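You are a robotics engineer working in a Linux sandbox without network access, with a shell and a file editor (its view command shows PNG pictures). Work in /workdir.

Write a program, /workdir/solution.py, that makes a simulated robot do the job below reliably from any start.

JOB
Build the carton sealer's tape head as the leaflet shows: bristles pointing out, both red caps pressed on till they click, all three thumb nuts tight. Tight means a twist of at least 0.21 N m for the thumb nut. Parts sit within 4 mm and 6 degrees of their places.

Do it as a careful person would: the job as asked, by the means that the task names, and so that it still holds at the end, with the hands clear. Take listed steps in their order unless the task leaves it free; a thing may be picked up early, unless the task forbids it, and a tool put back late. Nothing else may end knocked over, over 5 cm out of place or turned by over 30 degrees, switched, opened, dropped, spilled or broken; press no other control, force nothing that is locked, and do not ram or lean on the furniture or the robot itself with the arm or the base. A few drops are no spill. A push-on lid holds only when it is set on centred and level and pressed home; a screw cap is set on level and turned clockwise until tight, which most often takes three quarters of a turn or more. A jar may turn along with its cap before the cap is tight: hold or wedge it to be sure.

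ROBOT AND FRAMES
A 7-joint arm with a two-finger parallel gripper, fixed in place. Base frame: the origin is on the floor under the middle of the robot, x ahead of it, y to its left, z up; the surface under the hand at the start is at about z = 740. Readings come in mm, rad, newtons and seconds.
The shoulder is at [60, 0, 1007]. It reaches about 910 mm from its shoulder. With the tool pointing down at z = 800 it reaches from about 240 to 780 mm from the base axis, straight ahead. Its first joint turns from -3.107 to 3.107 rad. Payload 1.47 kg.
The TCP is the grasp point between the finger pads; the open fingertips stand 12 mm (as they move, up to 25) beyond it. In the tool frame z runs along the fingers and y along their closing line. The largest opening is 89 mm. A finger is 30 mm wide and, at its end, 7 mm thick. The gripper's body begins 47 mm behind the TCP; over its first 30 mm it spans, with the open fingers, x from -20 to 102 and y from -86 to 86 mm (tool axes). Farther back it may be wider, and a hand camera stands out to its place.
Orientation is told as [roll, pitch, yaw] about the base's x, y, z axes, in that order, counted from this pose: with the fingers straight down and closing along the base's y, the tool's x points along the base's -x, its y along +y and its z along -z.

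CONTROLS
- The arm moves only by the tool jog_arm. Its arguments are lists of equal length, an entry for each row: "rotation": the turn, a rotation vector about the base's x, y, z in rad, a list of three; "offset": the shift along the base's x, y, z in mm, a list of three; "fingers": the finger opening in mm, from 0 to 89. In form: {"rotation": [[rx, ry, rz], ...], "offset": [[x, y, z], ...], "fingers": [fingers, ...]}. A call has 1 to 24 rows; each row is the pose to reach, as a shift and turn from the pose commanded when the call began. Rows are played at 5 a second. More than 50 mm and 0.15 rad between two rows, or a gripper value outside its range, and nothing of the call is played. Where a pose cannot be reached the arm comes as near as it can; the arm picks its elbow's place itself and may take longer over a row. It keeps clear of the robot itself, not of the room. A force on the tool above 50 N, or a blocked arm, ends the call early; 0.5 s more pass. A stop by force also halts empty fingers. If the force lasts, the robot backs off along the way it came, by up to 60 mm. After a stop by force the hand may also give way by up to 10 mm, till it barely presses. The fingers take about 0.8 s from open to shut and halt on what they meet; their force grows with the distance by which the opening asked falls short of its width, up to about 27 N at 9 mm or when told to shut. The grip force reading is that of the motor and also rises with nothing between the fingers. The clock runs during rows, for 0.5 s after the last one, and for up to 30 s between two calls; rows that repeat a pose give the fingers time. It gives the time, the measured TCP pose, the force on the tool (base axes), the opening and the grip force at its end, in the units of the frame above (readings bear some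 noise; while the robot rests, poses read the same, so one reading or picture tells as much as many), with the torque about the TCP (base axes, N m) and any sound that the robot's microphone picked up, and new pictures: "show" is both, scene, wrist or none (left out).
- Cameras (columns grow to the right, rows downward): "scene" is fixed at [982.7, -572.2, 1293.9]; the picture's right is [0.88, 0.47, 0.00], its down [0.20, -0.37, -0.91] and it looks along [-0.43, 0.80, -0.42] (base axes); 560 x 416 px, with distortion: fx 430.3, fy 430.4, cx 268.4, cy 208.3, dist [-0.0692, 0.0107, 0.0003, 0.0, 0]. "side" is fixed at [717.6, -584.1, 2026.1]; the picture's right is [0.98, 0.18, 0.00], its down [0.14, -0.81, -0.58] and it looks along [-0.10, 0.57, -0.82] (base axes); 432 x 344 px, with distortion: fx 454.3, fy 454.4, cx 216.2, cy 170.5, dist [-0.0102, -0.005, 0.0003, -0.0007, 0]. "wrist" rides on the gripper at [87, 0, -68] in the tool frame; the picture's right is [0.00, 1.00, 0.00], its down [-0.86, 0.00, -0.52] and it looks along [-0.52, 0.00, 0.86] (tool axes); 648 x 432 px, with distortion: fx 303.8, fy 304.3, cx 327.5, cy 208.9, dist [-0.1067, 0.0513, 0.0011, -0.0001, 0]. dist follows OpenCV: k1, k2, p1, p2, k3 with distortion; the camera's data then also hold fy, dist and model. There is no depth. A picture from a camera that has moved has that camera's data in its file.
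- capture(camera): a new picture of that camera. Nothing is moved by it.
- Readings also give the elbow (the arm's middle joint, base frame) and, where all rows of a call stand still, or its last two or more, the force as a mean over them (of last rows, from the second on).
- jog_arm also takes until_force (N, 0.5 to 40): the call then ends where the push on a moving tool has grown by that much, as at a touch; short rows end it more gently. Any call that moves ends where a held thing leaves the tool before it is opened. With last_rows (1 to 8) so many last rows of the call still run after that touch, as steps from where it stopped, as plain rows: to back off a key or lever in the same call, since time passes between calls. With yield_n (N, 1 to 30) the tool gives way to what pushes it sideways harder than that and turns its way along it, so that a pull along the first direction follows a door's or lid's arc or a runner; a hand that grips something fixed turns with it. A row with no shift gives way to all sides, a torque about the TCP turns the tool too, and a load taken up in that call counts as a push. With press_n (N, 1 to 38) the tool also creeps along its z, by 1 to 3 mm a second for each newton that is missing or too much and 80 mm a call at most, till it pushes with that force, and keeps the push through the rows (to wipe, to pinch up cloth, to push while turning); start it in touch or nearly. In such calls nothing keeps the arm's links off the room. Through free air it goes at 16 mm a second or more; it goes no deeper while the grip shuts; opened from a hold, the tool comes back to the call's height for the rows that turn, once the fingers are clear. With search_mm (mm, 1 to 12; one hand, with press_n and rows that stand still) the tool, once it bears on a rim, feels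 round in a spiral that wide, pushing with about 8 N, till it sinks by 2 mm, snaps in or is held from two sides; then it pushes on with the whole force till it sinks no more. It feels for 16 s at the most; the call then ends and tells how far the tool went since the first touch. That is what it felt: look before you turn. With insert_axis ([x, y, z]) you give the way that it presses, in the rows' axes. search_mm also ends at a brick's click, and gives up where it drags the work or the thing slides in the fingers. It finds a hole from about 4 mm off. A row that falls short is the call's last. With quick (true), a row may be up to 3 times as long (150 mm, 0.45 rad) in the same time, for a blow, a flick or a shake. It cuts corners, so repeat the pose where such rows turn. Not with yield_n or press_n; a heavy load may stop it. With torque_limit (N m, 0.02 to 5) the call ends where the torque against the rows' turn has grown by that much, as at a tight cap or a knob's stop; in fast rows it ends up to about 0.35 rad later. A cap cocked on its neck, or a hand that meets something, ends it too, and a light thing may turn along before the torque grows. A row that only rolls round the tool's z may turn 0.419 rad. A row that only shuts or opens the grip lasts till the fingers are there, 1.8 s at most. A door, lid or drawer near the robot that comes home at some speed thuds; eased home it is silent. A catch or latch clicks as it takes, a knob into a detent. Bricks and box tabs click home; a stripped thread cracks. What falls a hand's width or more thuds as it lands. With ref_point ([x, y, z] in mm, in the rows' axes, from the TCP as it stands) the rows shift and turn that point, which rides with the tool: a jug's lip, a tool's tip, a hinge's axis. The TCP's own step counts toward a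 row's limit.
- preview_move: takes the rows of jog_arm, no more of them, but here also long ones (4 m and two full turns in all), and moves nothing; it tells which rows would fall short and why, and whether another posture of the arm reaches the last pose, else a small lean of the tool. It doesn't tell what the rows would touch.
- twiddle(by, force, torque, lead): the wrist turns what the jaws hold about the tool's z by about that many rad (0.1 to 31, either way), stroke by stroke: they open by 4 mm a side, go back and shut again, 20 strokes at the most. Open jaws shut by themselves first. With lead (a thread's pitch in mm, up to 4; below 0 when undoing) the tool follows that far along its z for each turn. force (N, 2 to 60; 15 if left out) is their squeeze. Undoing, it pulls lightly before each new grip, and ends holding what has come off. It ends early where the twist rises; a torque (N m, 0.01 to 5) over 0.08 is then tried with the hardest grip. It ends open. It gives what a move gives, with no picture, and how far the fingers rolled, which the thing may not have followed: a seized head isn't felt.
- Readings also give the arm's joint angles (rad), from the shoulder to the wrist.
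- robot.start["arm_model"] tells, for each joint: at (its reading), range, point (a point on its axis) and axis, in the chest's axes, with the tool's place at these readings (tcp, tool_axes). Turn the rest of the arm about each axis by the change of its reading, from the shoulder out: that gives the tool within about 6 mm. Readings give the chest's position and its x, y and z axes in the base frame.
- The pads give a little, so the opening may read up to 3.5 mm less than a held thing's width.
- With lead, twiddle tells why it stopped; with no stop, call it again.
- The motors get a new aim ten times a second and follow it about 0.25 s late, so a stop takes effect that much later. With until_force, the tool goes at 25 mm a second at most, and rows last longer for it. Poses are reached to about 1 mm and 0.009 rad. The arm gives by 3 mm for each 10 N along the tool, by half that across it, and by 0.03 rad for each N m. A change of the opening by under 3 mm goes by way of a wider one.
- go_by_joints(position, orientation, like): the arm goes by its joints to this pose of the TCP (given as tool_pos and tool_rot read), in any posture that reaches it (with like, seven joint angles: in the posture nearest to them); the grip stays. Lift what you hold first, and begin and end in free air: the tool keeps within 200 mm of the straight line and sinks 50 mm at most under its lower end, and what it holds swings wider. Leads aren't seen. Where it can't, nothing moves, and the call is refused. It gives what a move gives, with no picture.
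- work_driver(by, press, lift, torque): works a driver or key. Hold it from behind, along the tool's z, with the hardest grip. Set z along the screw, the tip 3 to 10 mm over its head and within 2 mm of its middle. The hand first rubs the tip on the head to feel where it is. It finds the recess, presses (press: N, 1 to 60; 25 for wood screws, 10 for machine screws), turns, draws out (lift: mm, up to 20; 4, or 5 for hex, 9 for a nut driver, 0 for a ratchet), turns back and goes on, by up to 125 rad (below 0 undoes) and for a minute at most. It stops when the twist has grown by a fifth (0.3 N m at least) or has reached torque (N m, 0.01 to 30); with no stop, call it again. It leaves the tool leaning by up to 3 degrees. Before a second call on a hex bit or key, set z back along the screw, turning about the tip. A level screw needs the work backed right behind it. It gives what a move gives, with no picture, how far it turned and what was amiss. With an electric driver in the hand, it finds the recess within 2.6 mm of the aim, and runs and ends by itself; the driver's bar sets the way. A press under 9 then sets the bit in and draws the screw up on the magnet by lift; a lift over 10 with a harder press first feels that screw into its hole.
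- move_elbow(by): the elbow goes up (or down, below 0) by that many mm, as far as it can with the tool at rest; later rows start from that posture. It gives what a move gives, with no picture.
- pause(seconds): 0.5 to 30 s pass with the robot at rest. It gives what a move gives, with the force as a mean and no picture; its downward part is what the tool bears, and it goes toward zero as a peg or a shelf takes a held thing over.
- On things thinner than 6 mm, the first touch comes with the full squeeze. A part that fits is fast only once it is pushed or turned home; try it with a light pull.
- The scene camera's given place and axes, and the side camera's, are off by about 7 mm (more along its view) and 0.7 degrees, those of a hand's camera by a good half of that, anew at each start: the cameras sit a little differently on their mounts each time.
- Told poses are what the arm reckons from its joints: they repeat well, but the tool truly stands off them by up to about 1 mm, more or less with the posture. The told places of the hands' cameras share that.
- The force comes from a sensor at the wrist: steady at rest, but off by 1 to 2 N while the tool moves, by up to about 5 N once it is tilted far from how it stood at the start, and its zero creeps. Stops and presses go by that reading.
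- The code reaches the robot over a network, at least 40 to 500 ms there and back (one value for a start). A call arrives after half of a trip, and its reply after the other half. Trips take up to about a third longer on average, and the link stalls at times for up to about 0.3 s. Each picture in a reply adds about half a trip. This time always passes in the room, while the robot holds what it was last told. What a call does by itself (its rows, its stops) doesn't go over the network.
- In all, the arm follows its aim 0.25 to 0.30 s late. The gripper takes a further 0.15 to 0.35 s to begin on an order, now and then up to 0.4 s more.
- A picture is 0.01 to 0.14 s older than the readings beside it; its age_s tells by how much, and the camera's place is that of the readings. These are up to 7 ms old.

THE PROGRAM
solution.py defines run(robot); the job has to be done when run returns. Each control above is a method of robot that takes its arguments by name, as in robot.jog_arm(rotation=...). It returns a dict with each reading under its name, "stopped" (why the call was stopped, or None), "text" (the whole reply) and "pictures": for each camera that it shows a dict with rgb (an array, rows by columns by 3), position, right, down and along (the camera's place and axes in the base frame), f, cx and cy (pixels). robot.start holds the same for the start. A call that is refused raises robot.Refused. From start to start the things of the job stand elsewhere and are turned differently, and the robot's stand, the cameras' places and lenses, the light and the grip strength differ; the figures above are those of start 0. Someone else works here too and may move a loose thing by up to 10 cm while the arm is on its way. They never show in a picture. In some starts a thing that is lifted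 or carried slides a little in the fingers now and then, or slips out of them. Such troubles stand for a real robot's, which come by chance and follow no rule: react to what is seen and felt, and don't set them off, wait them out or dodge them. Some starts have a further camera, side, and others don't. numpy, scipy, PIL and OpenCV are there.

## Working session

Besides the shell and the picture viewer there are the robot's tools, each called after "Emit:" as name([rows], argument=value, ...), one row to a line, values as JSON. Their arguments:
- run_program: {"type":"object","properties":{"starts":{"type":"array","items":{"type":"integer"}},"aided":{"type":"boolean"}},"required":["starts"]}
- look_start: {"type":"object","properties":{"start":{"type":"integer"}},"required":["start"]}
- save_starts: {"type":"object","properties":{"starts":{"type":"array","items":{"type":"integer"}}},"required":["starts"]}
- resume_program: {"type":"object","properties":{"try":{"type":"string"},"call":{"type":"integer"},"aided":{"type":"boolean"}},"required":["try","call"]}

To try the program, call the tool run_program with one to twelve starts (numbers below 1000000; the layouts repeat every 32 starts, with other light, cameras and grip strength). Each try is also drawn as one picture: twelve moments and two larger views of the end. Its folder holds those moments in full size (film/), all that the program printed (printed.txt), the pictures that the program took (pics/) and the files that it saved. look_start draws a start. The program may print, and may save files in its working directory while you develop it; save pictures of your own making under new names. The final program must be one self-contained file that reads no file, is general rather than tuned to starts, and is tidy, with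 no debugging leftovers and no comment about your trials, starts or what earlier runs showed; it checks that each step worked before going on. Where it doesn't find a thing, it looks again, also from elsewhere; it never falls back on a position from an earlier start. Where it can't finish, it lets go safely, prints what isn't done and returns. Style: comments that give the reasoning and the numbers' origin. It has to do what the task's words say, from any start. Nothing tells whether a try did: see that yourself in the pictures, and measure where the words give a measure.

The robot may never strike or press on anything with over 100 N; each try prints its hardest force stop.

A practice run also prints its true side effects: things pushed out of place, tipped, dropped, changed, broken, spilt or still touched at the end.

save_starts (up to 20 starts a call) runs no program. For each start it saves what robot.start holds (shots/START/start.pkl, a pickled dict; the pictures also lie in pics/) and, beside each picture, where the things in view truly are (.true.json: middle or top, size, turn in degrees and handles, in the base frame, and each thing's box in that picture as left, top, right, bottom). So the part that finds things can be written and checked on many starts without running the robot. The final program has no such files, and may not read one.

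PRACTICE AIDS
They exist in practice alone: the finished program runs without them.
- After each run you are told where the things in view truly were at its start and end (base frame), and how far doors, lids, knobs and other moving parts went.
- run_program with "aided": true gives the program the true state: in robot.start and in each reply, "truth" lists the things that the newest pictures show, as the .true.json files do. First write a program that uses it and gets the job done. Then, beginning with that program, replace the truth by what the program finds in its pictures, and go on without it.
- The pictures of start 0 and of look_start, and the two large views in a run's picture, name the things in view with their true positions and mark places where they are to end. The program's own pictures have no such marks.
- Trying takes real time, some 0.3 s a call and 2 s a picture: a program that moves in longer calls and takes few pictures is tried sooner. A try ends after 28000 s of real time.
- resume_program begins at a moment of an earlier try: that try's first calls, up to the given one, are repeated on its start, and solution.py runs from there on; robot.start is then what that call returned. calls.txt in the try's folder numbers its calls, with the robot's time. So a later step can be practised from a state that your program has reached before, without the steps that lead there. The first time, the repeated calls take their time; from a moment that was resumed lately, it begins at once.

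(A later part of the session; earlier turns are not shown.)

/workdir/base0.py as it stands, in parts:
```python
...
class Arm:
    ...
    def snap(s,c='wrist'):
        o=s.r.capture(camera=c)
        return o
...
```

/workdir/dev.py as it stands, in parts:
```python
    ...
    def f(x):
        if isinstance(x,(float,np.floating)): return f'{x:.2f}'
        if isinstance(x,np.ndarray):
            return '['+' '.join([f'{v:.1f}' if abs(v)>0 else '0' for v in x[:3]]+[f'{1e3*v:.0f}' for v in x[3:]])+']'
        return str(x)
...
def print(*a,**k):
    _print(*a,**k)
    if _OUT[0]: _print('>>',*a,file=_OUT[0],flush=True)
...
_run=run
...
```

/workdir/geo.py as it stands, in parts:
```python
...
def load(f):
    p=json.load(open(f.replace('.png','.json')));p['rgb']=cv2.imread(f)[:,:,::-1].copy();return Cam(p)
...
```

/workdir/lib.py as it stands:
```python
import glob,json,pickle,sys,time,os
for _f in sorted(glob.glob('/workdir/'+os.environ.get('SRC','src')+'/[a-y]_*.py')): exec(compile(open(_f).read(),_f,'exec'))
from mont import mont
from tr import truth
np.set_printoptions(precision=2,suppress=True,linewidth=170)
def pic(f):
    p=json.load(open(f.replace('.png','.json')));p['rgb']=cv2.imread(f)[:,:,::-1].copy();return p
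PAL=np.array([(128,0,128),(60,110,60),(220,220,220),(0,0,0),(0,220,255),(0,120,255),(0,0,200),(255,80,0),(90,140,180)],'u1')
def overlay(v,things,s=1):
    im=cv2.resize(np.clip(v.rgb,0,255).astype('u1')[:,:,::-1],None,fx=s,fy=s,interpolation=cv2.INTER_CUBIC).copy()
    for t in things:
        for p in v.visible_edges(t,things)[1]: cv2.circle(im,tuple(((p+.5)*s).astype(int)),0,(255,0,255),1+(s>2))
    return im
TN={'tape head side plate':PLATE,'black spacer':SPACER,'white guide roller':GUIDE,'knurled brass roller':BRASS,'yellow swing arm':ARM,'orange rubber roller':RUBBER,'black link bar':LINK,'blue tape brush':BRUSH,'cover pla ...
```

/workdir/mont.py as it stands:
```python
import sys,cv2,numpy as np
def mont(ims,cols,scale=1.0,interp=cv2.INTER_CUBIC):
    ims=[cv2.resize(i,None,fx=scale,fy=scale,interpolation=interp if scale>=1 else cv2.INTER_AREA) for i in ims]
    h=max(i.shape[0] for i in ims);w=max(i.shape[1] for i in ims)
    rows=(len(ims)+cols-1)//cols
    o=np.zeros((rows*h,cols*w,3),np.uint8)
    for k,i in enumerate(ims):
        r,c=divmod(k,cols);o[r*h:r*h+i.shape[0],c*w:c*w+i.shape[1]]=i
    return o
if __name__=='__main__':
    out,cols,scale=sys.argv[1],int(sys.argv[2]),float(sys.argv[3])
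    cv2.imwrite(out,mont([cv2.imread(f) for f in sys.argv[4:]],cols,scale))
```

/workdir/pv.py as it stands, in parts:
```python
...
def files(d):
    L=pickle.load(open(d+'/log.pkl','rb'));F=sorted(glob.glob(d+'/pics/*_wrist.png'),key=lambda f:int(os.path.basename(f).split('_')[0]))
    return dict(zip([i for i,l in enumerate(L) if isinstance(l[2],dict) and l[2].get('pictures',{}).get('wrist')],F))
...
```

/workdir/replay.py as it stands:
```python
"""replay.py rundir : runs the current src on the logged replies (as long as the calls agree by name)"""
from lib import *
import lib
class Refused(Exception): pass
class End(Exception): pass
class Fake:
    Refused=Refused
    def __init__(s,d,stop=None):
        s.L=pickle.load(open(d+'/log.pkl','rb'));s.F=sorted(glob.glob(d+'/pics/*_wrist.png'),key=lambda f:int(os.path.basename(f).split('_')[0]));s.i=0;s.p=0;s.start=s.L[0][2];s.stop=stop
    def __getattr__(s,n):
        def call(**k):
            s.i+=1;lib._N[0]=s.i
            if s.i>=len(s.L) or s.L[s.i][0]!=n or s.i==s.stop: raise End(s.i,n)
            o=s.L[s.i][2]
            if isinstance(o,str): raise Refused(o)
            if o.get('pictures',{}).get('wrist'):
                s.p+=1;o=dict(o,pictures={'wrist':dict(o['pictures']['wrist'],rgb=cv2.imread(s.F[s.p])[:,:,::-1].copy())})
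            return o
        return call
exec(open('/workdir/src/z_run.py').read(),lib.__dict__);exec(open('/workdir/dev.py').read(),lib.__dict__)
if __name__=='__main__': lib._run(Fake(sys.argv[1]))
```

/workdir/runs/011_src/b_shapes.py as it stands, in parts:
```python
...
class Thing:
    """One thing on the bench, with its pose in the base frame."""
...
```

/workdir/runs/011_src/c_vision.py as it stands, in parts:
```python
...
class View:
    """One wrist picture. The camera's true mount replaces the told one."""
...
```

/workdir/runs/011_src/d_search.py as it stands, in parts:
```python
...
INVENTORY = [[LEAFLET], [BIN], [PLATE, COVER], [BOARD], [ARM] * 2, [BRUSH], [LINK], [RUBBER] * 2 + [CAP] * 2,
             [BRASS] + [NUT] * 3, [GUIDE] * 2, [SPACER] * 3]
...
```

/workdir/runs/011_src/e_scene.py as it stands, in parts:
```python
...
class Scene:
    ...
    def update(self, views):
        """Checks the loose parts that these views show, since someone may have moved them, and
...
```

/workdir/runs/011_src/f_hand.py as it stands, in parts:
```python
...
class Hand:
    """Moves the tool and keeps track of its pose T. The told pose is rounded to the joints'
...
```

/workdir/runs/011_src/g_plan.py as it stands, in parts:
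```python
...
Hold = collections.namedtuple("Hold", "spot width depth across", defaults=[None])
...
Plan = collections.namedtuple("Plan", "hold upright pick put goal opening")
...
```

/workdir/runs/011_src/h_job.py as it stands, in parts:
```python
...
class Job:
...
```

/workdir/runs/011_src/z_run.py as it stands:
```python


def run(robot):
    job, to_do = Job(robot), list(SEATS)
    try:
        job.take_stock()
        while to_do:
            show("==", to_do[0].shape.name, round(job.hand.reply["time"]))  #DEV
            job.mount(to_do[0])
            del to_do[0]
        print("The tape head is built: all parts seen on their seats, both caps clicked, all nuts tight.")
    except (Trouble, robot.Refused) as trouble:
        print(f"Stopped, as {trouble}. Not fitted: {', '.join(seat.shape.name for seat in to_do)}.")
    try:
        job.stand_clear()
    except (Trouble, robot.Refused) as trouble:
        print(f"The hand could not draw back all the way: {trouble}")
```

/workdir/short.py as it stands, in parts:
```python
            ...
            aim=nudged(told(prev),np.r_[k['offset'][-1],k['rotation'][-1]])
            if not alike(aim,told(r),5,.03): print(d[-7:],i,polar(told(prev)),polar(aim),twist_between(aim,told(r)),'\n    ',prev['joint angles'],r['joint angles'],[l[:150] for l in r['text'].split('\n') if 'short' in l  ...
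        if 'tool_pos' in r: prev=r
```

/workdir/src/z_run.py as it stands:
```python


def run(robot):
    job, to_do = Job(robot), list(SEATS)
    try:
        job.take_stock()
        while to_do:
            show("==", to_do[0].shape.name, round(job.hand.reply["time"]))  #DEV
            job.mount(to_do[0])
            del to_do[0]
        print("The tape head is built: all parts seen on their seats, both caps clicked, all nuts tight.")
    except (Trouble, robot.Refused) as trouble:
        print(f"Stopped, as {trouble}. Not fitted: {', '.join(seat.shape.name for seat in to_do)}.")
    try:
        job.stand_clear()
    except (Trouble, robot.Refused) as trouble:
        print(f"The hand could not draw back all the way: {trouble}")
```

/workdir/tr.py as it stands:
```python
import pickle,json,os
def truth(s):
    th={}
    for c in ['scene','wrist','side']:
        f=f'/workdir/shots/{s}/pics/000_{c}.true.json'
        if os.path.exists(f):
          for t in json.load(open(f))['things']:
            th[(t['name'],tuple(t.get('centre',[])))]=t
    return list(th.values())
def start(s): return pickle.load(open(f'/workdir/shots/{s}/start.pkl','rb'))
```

```bash
cd /workdir; export OMP_NUM_THREADS=1 OPENBLAS_NUM_THREADS=1; sed -i "s#open('/workdir/src/z_run.py')#open('/workdir/'+os.environ.get('SRC','src')+'/z_run.py')#" replay.py; cat > snap.py <<'EOF'
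"""SRC=runs/NNN_src snap.py rundir [lastcall]: replays and stores the job's state before each picture in rundir/states.pkl
   state(rundir, call) -> (job, {call: view}) with the current src"""
from replay import *
import lib,copy
SH={s.name:s for g in INVENTORY for s in g}
def dump(j):
    S=j.scene;ix=lambda t:S.things.index(t) if t in S.things else None
    return dict(things=[(t.shape.name,t.T.copy(),t.mounted) for t in S.things],fallen=[s.name for s in S.fallen],maps=np.packbits([S.top,S.mat,S.wood]),
        plate=ix(j.plate),arms=[ix(a) for a in j.arms],load=ix(j.load),held=j.held,plan=j.plan and (tuple(j.plan.hold),)+tuple(j.plan[1:]),cam=dict(j.hand.camera.__dict__),T=j.hand.T,opening=j.hand.opening)
class Views:
    def __init__(s,d,cam):
        import pv;s.F=pv.files(d);s.L=pickle.load(open(d+'/log.pkl','rb'));s.cam=cam
    def __getitem__(s,c):
        op=[l[2]['opening'] for l in s.L[:c+1] if isinstance(l[2],dict) and 'opening' in l[2]][-1]
        return View(dict(s.L[c][2]['pictures']['wrist'],rgb=cv2.imread(s.F[c])[:,:,::-1].copy()),op,s.cam)
_ST={}
def states(d):
    if d not in _ST: _ST[d]=pickle.load(open(d+'/states.pkl','rb'))
    return _ST[d]
def state(d,call):
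    st=states(d)[call]
    class R: start=dict(tool_pos=[500,0,1000],tool_rot=[0,0,3.14],opening=st['opening'],ft_force=[0,0,0],stopped=None);start['joint angles']=[0]*7
    j=Job(R);S=j.scene
    for n,T,m in st['things']: S.things.append(Thing(SH[n],T));S.things[-1].mounted=m
    S.fallen={SH[n] for n in st['fallen']};S.top,S.mat,S.wood=np.unpackbits(st['maps'])[:3*S.top.size].reshape(3,*S.top.shape)>0
    g=lambda i:None if i is None else S.things[i]
    j.plate,j.arms,j.load,j.held=g(st['plate']),[g(i) for i in st['arms']],g(st['load']),st['held']
    j.plan=st['plan'] and Plan(Hold(*st['plan'][0]),*st['plan'][1:]);j.hand.camera.__dict__.update(st['cam']);j.hand.T=st['T']
    return j,Views(d,j.hand.camera)
if __name__=='__main__':
    d=sys.argv[1];f=Fake(d,stop=int(sys.argv[2])+1 if len(sys.argv)>2 else None);J=[];O={}
    old=lib.Job.__init__
    def init(s,r): old(s,r);J.append(s)
    lib.Job.__init__=init;ol=lib.Hand.look
    def look(s): v=ol(s);O[f.i]=dump(J[0]);return v
    lib.Hand.look=look;lib._OUT[0]=open('/dev/null','w')
    try: lib._run(f)
    except Exception as e: print(d,'end',repr(e))
    pickle.dump(O,open(d+'/states.pkl','wb'))
EOF
export SRC=runs/011_src; ( (python3 snap.py runs/011_start13 160; python3 snap.py runs/011_start26 176;  python3 snap.py runs/011_start4) > /tmp/p1 2>&1 & (python3 snap.py runs/011_start14; python3 snap.py runs/011_start0 ) > /tmp/p2 2>&1; wait); grep end /tmp/p1 /tmp/p2 | cut -c1-200
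```

```text
/tmp/p1:runs/011_start13 end End(161, 'jog_arm')
/tmp/p1:runs/011_start26 end End(177, 'jog_arm')
/tmp/p1:runs/011_start4 end ValueError('not enough values to unpack (expected 3, got 0)')
/tmp/p2:runs/011_start0 end ValueError('not enough values to unpack (expected 3, got 0)')
```

```bash
cd /workdir && wc -l src/*.py
```

```text
  196 src/a_geom.py
  145 src/b_shapes.py
  237 src/c_vision.py
  193 src/d_search.py
   82 src/e_scene.py
  119 src/f_hand.py
  102 src/g_plan.py
  463 src/h_job.py
   17 src/z_run.py
 1554 total
```

```bash
cd /workdir && cat src/a_geom.py src/b_shapes.py
```

```text
import collections
import functools
import itertools

import cv2
import numpy as np
from numpy.linalg import inv
from scipy import ndimage
from scipy.optimize import least_squares
from scipy.spatial import ConvexHull
from scipy.spatial.transform import Rotation

# ----------------------------------------------------------------------------------------
# Poses: 4 x 4 matrices, mm and rad.
# ----------------------------------------------------------------------------------------

BENCH = 740.0                           # height of the bench top, from the robot's data sheet
X, Y, Z = np.eye(3)
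TOOL_DOWN = np.diag([-1.0, 1.0, -1.0])  # the tool's axes at roll = pitch = yaw = 0


def pose(shift=(0, 0, 0), turn=(0, 0, 0)):
    """Pose from a shift and a rotation (vector or matrix)."""
    T = np.eye(4)
    turn = np.asarray(turn, float)
    T[:3, :3] = turn if turn.ndim == 2 else cv2.Rodrigues(turn)[0]
    T[:3, 3] = shift
    return T


def apply(T, points):
    return np.asarray(points, float) @ T[:3, :3].T + T[:3, 3]


def rotvec(T):
    return Rotation.from_matrix(T[:3, :3]).as_rotvec()


def shifted(T, shift):
    return pose(shift) @ T


def nudged(T, twist):
    """T shifted by twist[:3] and turned about its own origin by twist[3:], in outer axes."""
    return pose(T[:3, 3] + twist[:3], pose(turn=twist[3:])[:3, :3] @ T[:3, :3])


def twist_between(A, B):
    """The twist with which nudged() takes A to B."""
    return np.r_[B[:3, 3] - A[:3, 3], rotvec(B[:3, :3] @ A[:3, :3].T)]


def norm(v):
    return float(np.linalg.norm(v))


def unit(v):
    return v / np.maximum(np.linalg.norm(v, axis=-1, keepdims=True), 1e-9)


def wrap(angle):
    return (angle + np.pi) % (2 * np.pi) - np.pi


def heading(v):
    return float(np.arctan2(v[1], v[0]))


def lean(T):
    """Angle between a pose's z axis and the vertical."""
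    return float(np.arccos(np.clip(T[2, 2], -1, 1)))


# ----------------------------------------------------------------------------------------
# Solids. Every thing is a few upright cylinders and convex prisms. The same solids give the
# outlines to look for, what hides what, and the clearance of the hand.
# ----------------------------------------------------------------------------------------

EDGE_STEP = 2.0  # mm between edge samples: about 4 px in a close picture


def line(a, b):
    """Samples of a straight edge as rows of point and tangent, kept off its corners."""
    a, b = np.asarray(a, float), np.asarray(b, float)
    count = int(np.clip(norm(b - a) / EDGE_STEP, 2, 60))
    t = np.linspace(0, 1, count + 2)[1:-1, None]
    return np.c_[a + t * (b - a), np.tile(unit(b - a), (count, 1))]


def circle(x, y, z, radius):
    t = np.linspace(0, 2 * np.pi, 4 * max(4, int(2.4 * radius / EDGE_STEP)), endpoint=False)
    cos, sin = np.cos(t), np.sin(t)
    return np.c_[x + radius * cos, y + radius * sin, z + 0 * t, -sin, cos, 0 * t]


def outline(corners, z):
    return np.vstack([line((*a, z), (*b, z)) for a, b in zip(corners, np.roll(corners, -1, 0))])


def rectangle(x0, x1, y0, y1):
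    return [(x0, y0), (x1, y0), (x1, y1), (x0, y1)]


def span_inside(start, rate):
    """Range of t in which start + rate * t <= 0 holds in every column."""
    t = -start / np.where(np.abs(rate) < 1e-9, 1e-9, rate)
    falling = rate <= -1e-9
    return np.where(falling, t, -np.inf).max(1), np.where(falling, np.inf, t).min(1)


class Block:
    """The convex hull of some points."""

    def __init__(self, points, colour=None):
        self.hull, self.colour = np.array(points, float), colour
        hull = ConvexHull(self.hull)
        faces = np.unique(hull.equations.round(6) + 0.0, axis=0)
        self.normals, self.levels, self.triangles = faces[:, :3], -faces[:, 3], self.hull[hull.simplices]

    def distance(self, points):
        """Distance to the farthest face plane: exact off a face, too small off a corner."""
        return (points @ self.normals.T - self.levels).max(1)

    def crossing(self, eye, rays, grow):
        return span_inside(self.normals @ eye - self.levels - grow, rays @ self.normals.T)

    def skin(self, step):
        """Points all over the surface, about a step apart."""
        points = []
        for a, b, c in self.triangles:
            u, v = np.meshgrid(*[np.linspace(0, 1, int(2 * norm(end - a) / step) + 2) for end in (b, c)])
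            points.append(a + np.c_[u[u + v <= 1], v[u + v <= 1]] @ [b - a, c - a])
        points = np.vstack([self.hull] + points)
        return points[np.unique((points / step).round().astype(int), axis=0, return_index=True)[1]]


class Prism(Block):
    def __init__(self, corners, z0, z1, colour):
        super().__init__([(*c, z) for z in (z0, z1) for c in corners], colour)
        self.corners, self.z0, self.z1 = np.array(corners, float), z0, z1

    def edges(self):
        uprights = [line((*c, self.z0), (*c, self.z1)) for c in self.corners]
        return np.vstack([outline(self.corners, self.z0), outline(self.corners, self.z1)] + uprights)


class Cylinder:
    def __init__(self, x, y, radius, z0, z1, colour):
        self.centre, self.radius = np.array([x, y], float), radius
        self.z0, self.z1, self.colour = z0, z1, colour
        self.rims = np.vstack([circle(x, y, z, radius) for z in (z0, z1)])
        self.hull = self.rims[:, :3]

    def distance(self, points):
        beside = np.linalg.norm(points[:, :2] - self.centre, axis=1) - self.radius
        return np.max([beside, self.z0 - points[:, 2], points[:, 2] - self.z1], axis=0)

    def crossing(self, eye, rays, grow):
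        enter, leave = span_inside(np.array([eye[2] - self.z1, self.z0 - eye[2]]) - grow, rays[:, 2:] * [1, -1])
        off = eye[:2] - self.centre
        a, b = (rays[:, :2] ** 2).sum(1) + 1e-9, rays[:, :2] @ off
        root = np.sqrt(np.maximum(b * b - a * (off @ off - (self.radius + grow) ** 2), 0))
        return np.maximum(enter, (-b - root) / a), np.minimum(leave, (-b + root) / a)

    def skin(self, step):
        heights = np.linspace(self.z0, self.z1, int((self.z1 - self.z0) / step) + 2)
        return np.vstack([circle(*self.centre, z, self.radius)[::2, :3] for z in heights])

    def contour(self, eye):
        """Its outline as the eye sees it. The rims count only where they are part of that, as
        elsewhere their chamfers show two edges. Of a bare pin only the flanks count."""
        off, rims = eye[:2] - self.centre, self.rims
        mantle_shows = (rims[:, :2] - self.centre) @ off > self.radius ** 2
        end_shows = np.where(rims[:, 2] == self.z1, eye[2] > self.z1, eye[2] < self.z0)
        edges = [rims[(mantle_shows != end_shows) & (self.colour is not None)]]
        if norm(off) > 1.5 * self.radius:
            for angle in heading(off) + np.arccos(self.radius / norm(off)) * np.array([-1, 1]):
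                foot = self.centre + self.radius * np.array([np.cos(angle), np.sin(angle)])
                edges.append(line((*foot, self.z0), (*foot, self.z1)))
        return np.vstack(edges)


def box(x0, x1, y0, y1, z0, z1, colour=None):
    return Prism(rectangle(x0, x1, y0, y1), z0, z1, colour)


def hidden_by(solids, T, eye, points, grow):
    """Which points lie behind the solids at pose T, these being grown by so many mm."""
    back = inv(T)
    eye, points = apply(back, eye), apply(back, points)
    hidden = np.zeros(len(points), bool)
    for solid in solids:
        enter, leave = solid.crossing(eye, points - eye, grow)
        hidden |= np.maximum(enter, 0) < np.minimum(leave, 1)
    return hidden


# ----------------------------------------------------------------------------------------
# The things on the bench. Their sizes were measured by fitting these models to close-up
# pictures, to about 0.2 mm. A thing's own frame has z up and its origin on its underside.
# ----------------------------------------------------------------------------------------

UNSEEN, MAT, PALE, BLACK, YELLOW, ORANGE, RED, BLUE, WOOD = range(9)


class Shape:
    """solids: its body. edges: those that show well, besides its cylinders' contours. colours:
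    the colour classes that fill its outline. levels: the heights at which it may be laid out.
    tumbles: the turns that it can come to rest in after a fall, the handiest first. round_:
    alike from all sides of its z axis. flips: other turns that leave it as it was."""

    def __init__(self, name, solids, edges, colours, levels=(0,), tumbles=(), round_=False, flips=()):
        self.name, self.solids, self.edges = name, solids, np.vstack([np.zeros((0, 6)), *edges])
        self.colours, self.levels, self.round, self.flips = colours, levels, round_, [pose(), *flips]
        self.painted = [solid for solid in solids if solid.colour is not None]  # bare pins mirror any colour
        self.hull = np.vstack([solid.hull for solid in solids])
        self.middle = (self.hull.min(0) + self.hull.max(0)) / 2
        self.radius = np.linalg.norm(self.hull - self.middle, axis=1).max()
        self.height = self.hull[:, 2].max()
        self.bounds = box(*np.c_[self.hull.min(0), self.hull.max(0)].ravel())
        self.skin = np.vstack([solid.skin(2.5 if self.radius < 150 else 8.0) for solid in solids])
        self.rests = [pose()] + [pose(-apply(pose(turn=turn), self.hull)[:, 2].min() * Z, turn) for turn in tumbles]


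def pin(x, y, radius, z0, top):
    """A pin's shank and the rim of its end face, inside a chamfer of about 0.3 radii."""
    return Cylinder(x, y, radius, z0, top - 0.3 * radius, None), circle(x, y, top, 0.7 * radius)


def tube(name, radius, height, bore, colours):
    """A roller or spacer, without its chamfers. It may stand on a peg of the board."""
    body = Cylinder(0, 0, radius, 1.1, height - 0.55, colours[0])
    return Shape(name, [body], [circle(0, 0, 0, bore), circle(0, 0, height, bore)], colours,
                 (0, BOARD_HEIGHT), [np.pi / 2 * Y], True, [pose((height + 0.55) * Z, np.pi * X)])


DECK = 8.0                                           # top face of the side plate
STUDS = [(-110.0, 44.5), (110.0, 44.5), (0.0, -3.5)]
STUD_TOP, PIN_TOP, COLLAR_TOP = 88.5, 69.2, 14.0
STOP_PIN_TOP, BRUSH_PIN_TOP = 19.2, 38.2
ARM_THICKNESS, LINK_PIN_TOP, AXLE_TOP = 8.0, 24.0, 69.6
LINK_PIN_X, AXLE_X = 54.1, 90.0                      # along a swing arm, from its hub
REST_HEIGHT = 16.0                                   # the wooden rests of link bar and cover plate
BOARD_HEIGHT = 9.0
COVER_LEVEL, COVER_TOP = DECK + 62, DECK + 66        # on the spacers
ARM_SPREAD = np.radians(35)                          # as the stop pins set it


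def side_plate():
    deck = Prism([(-125, 61.5), (-125, -23.5), (-85, -61.5), (85, -61.5), (125, -23.5), (125, 61.5)], 0, DECK, PALE)
    pins = [pin(x, y, 3.9, DECK, STUD_TOP) for x, y in STUDS]
    pins += [pin(x, 41.5, 3.9, COLLAR_TOP, PIN_TOP) for x in (-72, 0, 72)]
    for side in (-1, 1):
        pins += [pin(42 * side, 10.5, 4.9, DECK, PIN_TOP), pin(59.2 * side, -14.1, 2.4, DECK, STOP_PIN_TOP),
                 pin(12 * side, -51.5, 2.6, DECK, BRUSH_PIN_TOP)]
    shanks, ends = zip(*pins)
    return Shape("side plate", [deck, *shanks], [outline(deck.corners, DECK), *ends], [PALE])


def swing_arm():
    bar, hub = box(-12, 102, -12, 12, 0, ARM_THICKNESS, YELLOW), Cylinder(0, 0, 11, ARM_THICKNESS, 60, YELLOW)
    shanks, ends = zip(pin(LINK_PIN_X, 0, 2.5, ARM_THICKNESS, LINK_PIN_TOP), pin(AXLE_X, 0, 3.9, ARM_THICKNESS, AXLE_TOP))
    edges = [outline(bar.corners, ARM_THICKNESS), circle(0, 0, 60.8, 5.6),
             circle(30, 0, ARM_THICKNESS, 3.6), *ends]
    return Shape("swing arm", [bar, hub, *shanks], edges, [YELLOW], tumbles=[1.59 * X, -1.59 * X])


def link_bar():
    bar = box(-82, 82, -7.9, 7.9, 0, 6.8, BLACK)
    edges = [bar.edges()] + [circle(x, 0, z, 3.5) for x in (-73, 73) for z in (0, 6.8)]
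    flips = [pose(turn=np.pi * Z), pose(6.8 * Z, np.pi * X), pose(6.8 * Z, np.pi * Y)]
    return Shape("link bar", [bar], edges, [BLACK], (REST_HEIGHT, 0), flips=flips)


def tape_brush():
    block, bristles = box(-21.9, 21.9, -7, 7, 0, 60, BLUE), box(-6.4, 6.4, -27.2, -7, 6, 54.2, BLACK)
    edges = [block.edges(), bristles.edges()] + [circle(x, 0, z, 3.5) for x in (-12, 12) for z in (0, 60)]
    # It can lie on its back, on its side, or propped on its bristles.
    tumbles = [rotvec(pose(turn=-np.pi / 2 * X) @ pose(turn=np.radians(roll) * Z)) for roll in (0, 90, 127.5)]
    return Shape("tape brush", [block, bristles], edges, [BLUE], tumbles=tumbles, flips=[pose(60 * Z, np.pi * Y)])


def cover_plate():
    solids = [box(-125, 125, -23.5, 61.5, 0, 3.9, PALE), box(-32, 32, -61.5, -23.5, 0, 3.9, PALE),
              Cylinder(0, 47.5, 6.8, 3.9, 15, BLACK), Cylinder(0, 47.5, 10.8, 15, 30.2, BLACK)]
    rim = [(-125, 61.5), (-125, -23.5), (-32, -23.5), (-32, -61.5), (32, -61.5), (32, -23.5), (125, -23.5), (125, 61.5)]
    edges = [outline(rim, 3.9), circle(-80, 4.5, 3.9, 18.9), circle(80, 4.5, 3.9, 18.9)]
    edges += [circle(x, y, 3.9, 4.7) for x, y in STUDS]
    return Shape("cover plate", solids, edges, [PALE, YELLOW], (0, REST_HEIGHT))


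def retaining_cap():
    dome = Block(np.vstack([circle(0, 0, z, radius)[::2, :3] for z, radius in ((13.5, 7.5), (16.4, 3))]), RED)
    return Shape("red cap", [Cylinder(0, 0, 8.95, 0.5, 13.5, RED), dome], [circle(0, 0, 0, 4.8)], [RED, ORANGE],
                 tumbles=[np.pi / 2 * Y, np.pi * Y], round_=True)


def thumb_nut():
    disc = Cylinder(0, 0, 14.4, 5, 14.75, YELLOW)
    return Shape("thumb nut", [disc, Cylinder(0, 0, 8, 0, 5, YELLOW)], [circle(0, 0, z, 4.9) for z in (0, 15)],
                 [YELLOW], tumbles=[np.pi / 2 * Y, np.pi * Y], round_=True)


def leaflet():
    """A board 420 mm wide that leans back at 60 degrees, with the stand behind it."""
    corners = [(-210, 0, 5), (210, 0, 5), (210, 151, 265), (-210, 151, 265)]
    wedge = Block(corners + [(-210, 151, 5), (210, 151, 5)], PALE)
    return Shape("leaflet", [wedge], [line(corners[i - 1], corners[i]) for i in range(4)], [PALE, WOOD])


def parts_bin():
    """An open bin whose front is lower than its sides."""
    body = Block([(x, y, z) for x in (-68, 68) for y, z in [(0, 0), (0, 65), (45, 122), (215, 122), (215, 0)]], BLUE)
    return Shape("bin", [body], [outline(rectangle(-68, 68, 0, 215), 0)], [BLUE])


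def peg_board():
    pegs = [Cylinder(x, y, 3.3, BOARD_HEIGHT, 33, WOOD) for x in (-93, -31, 31, 93) for y in (-35, 35)]
    board = box(-120, 120, -62, 62, 0, BOARD_HEIGHT, WOOD)
    return Shape("peg board", [board, *pegs], [outline(board.corners, BOARD_HEIGHT)], [WOOD])


PLATE, ARM, LINK, BRUSH, COVER = side_plate(), swing_arm(), link_bar(), tape_brush(), cover_plate()
CAP, NUT, LEAFLET, BIN, BOARD = retaining_cap(), thumb_nut(), leaflet(), parts_bin(), peg_board()
RUBBER = tube("orange roller", 17.85, 50, 9.05, [ORANGE, RED])
GUIDE = tube("white roller", 11.0, 54, 4.8, [PALE])
BRASS = tube("brass roller", 12.65, 54, 4.9, [YELLOW])
SPACER = tube("black spacer", 8.8, 62, 4.9, [BLACK])
TUBES = [RUBBER, GUIDE, BRASS, SPACER]


class Thing:
    """One thing on the bench, with its pose in the base frame."""

    def __init__(self, shape, T):
        self.shape, self.T, self.mounted = shape, T, False

    @property
    def middle(self):
        return apply(self.T, self.shape.middle)
```

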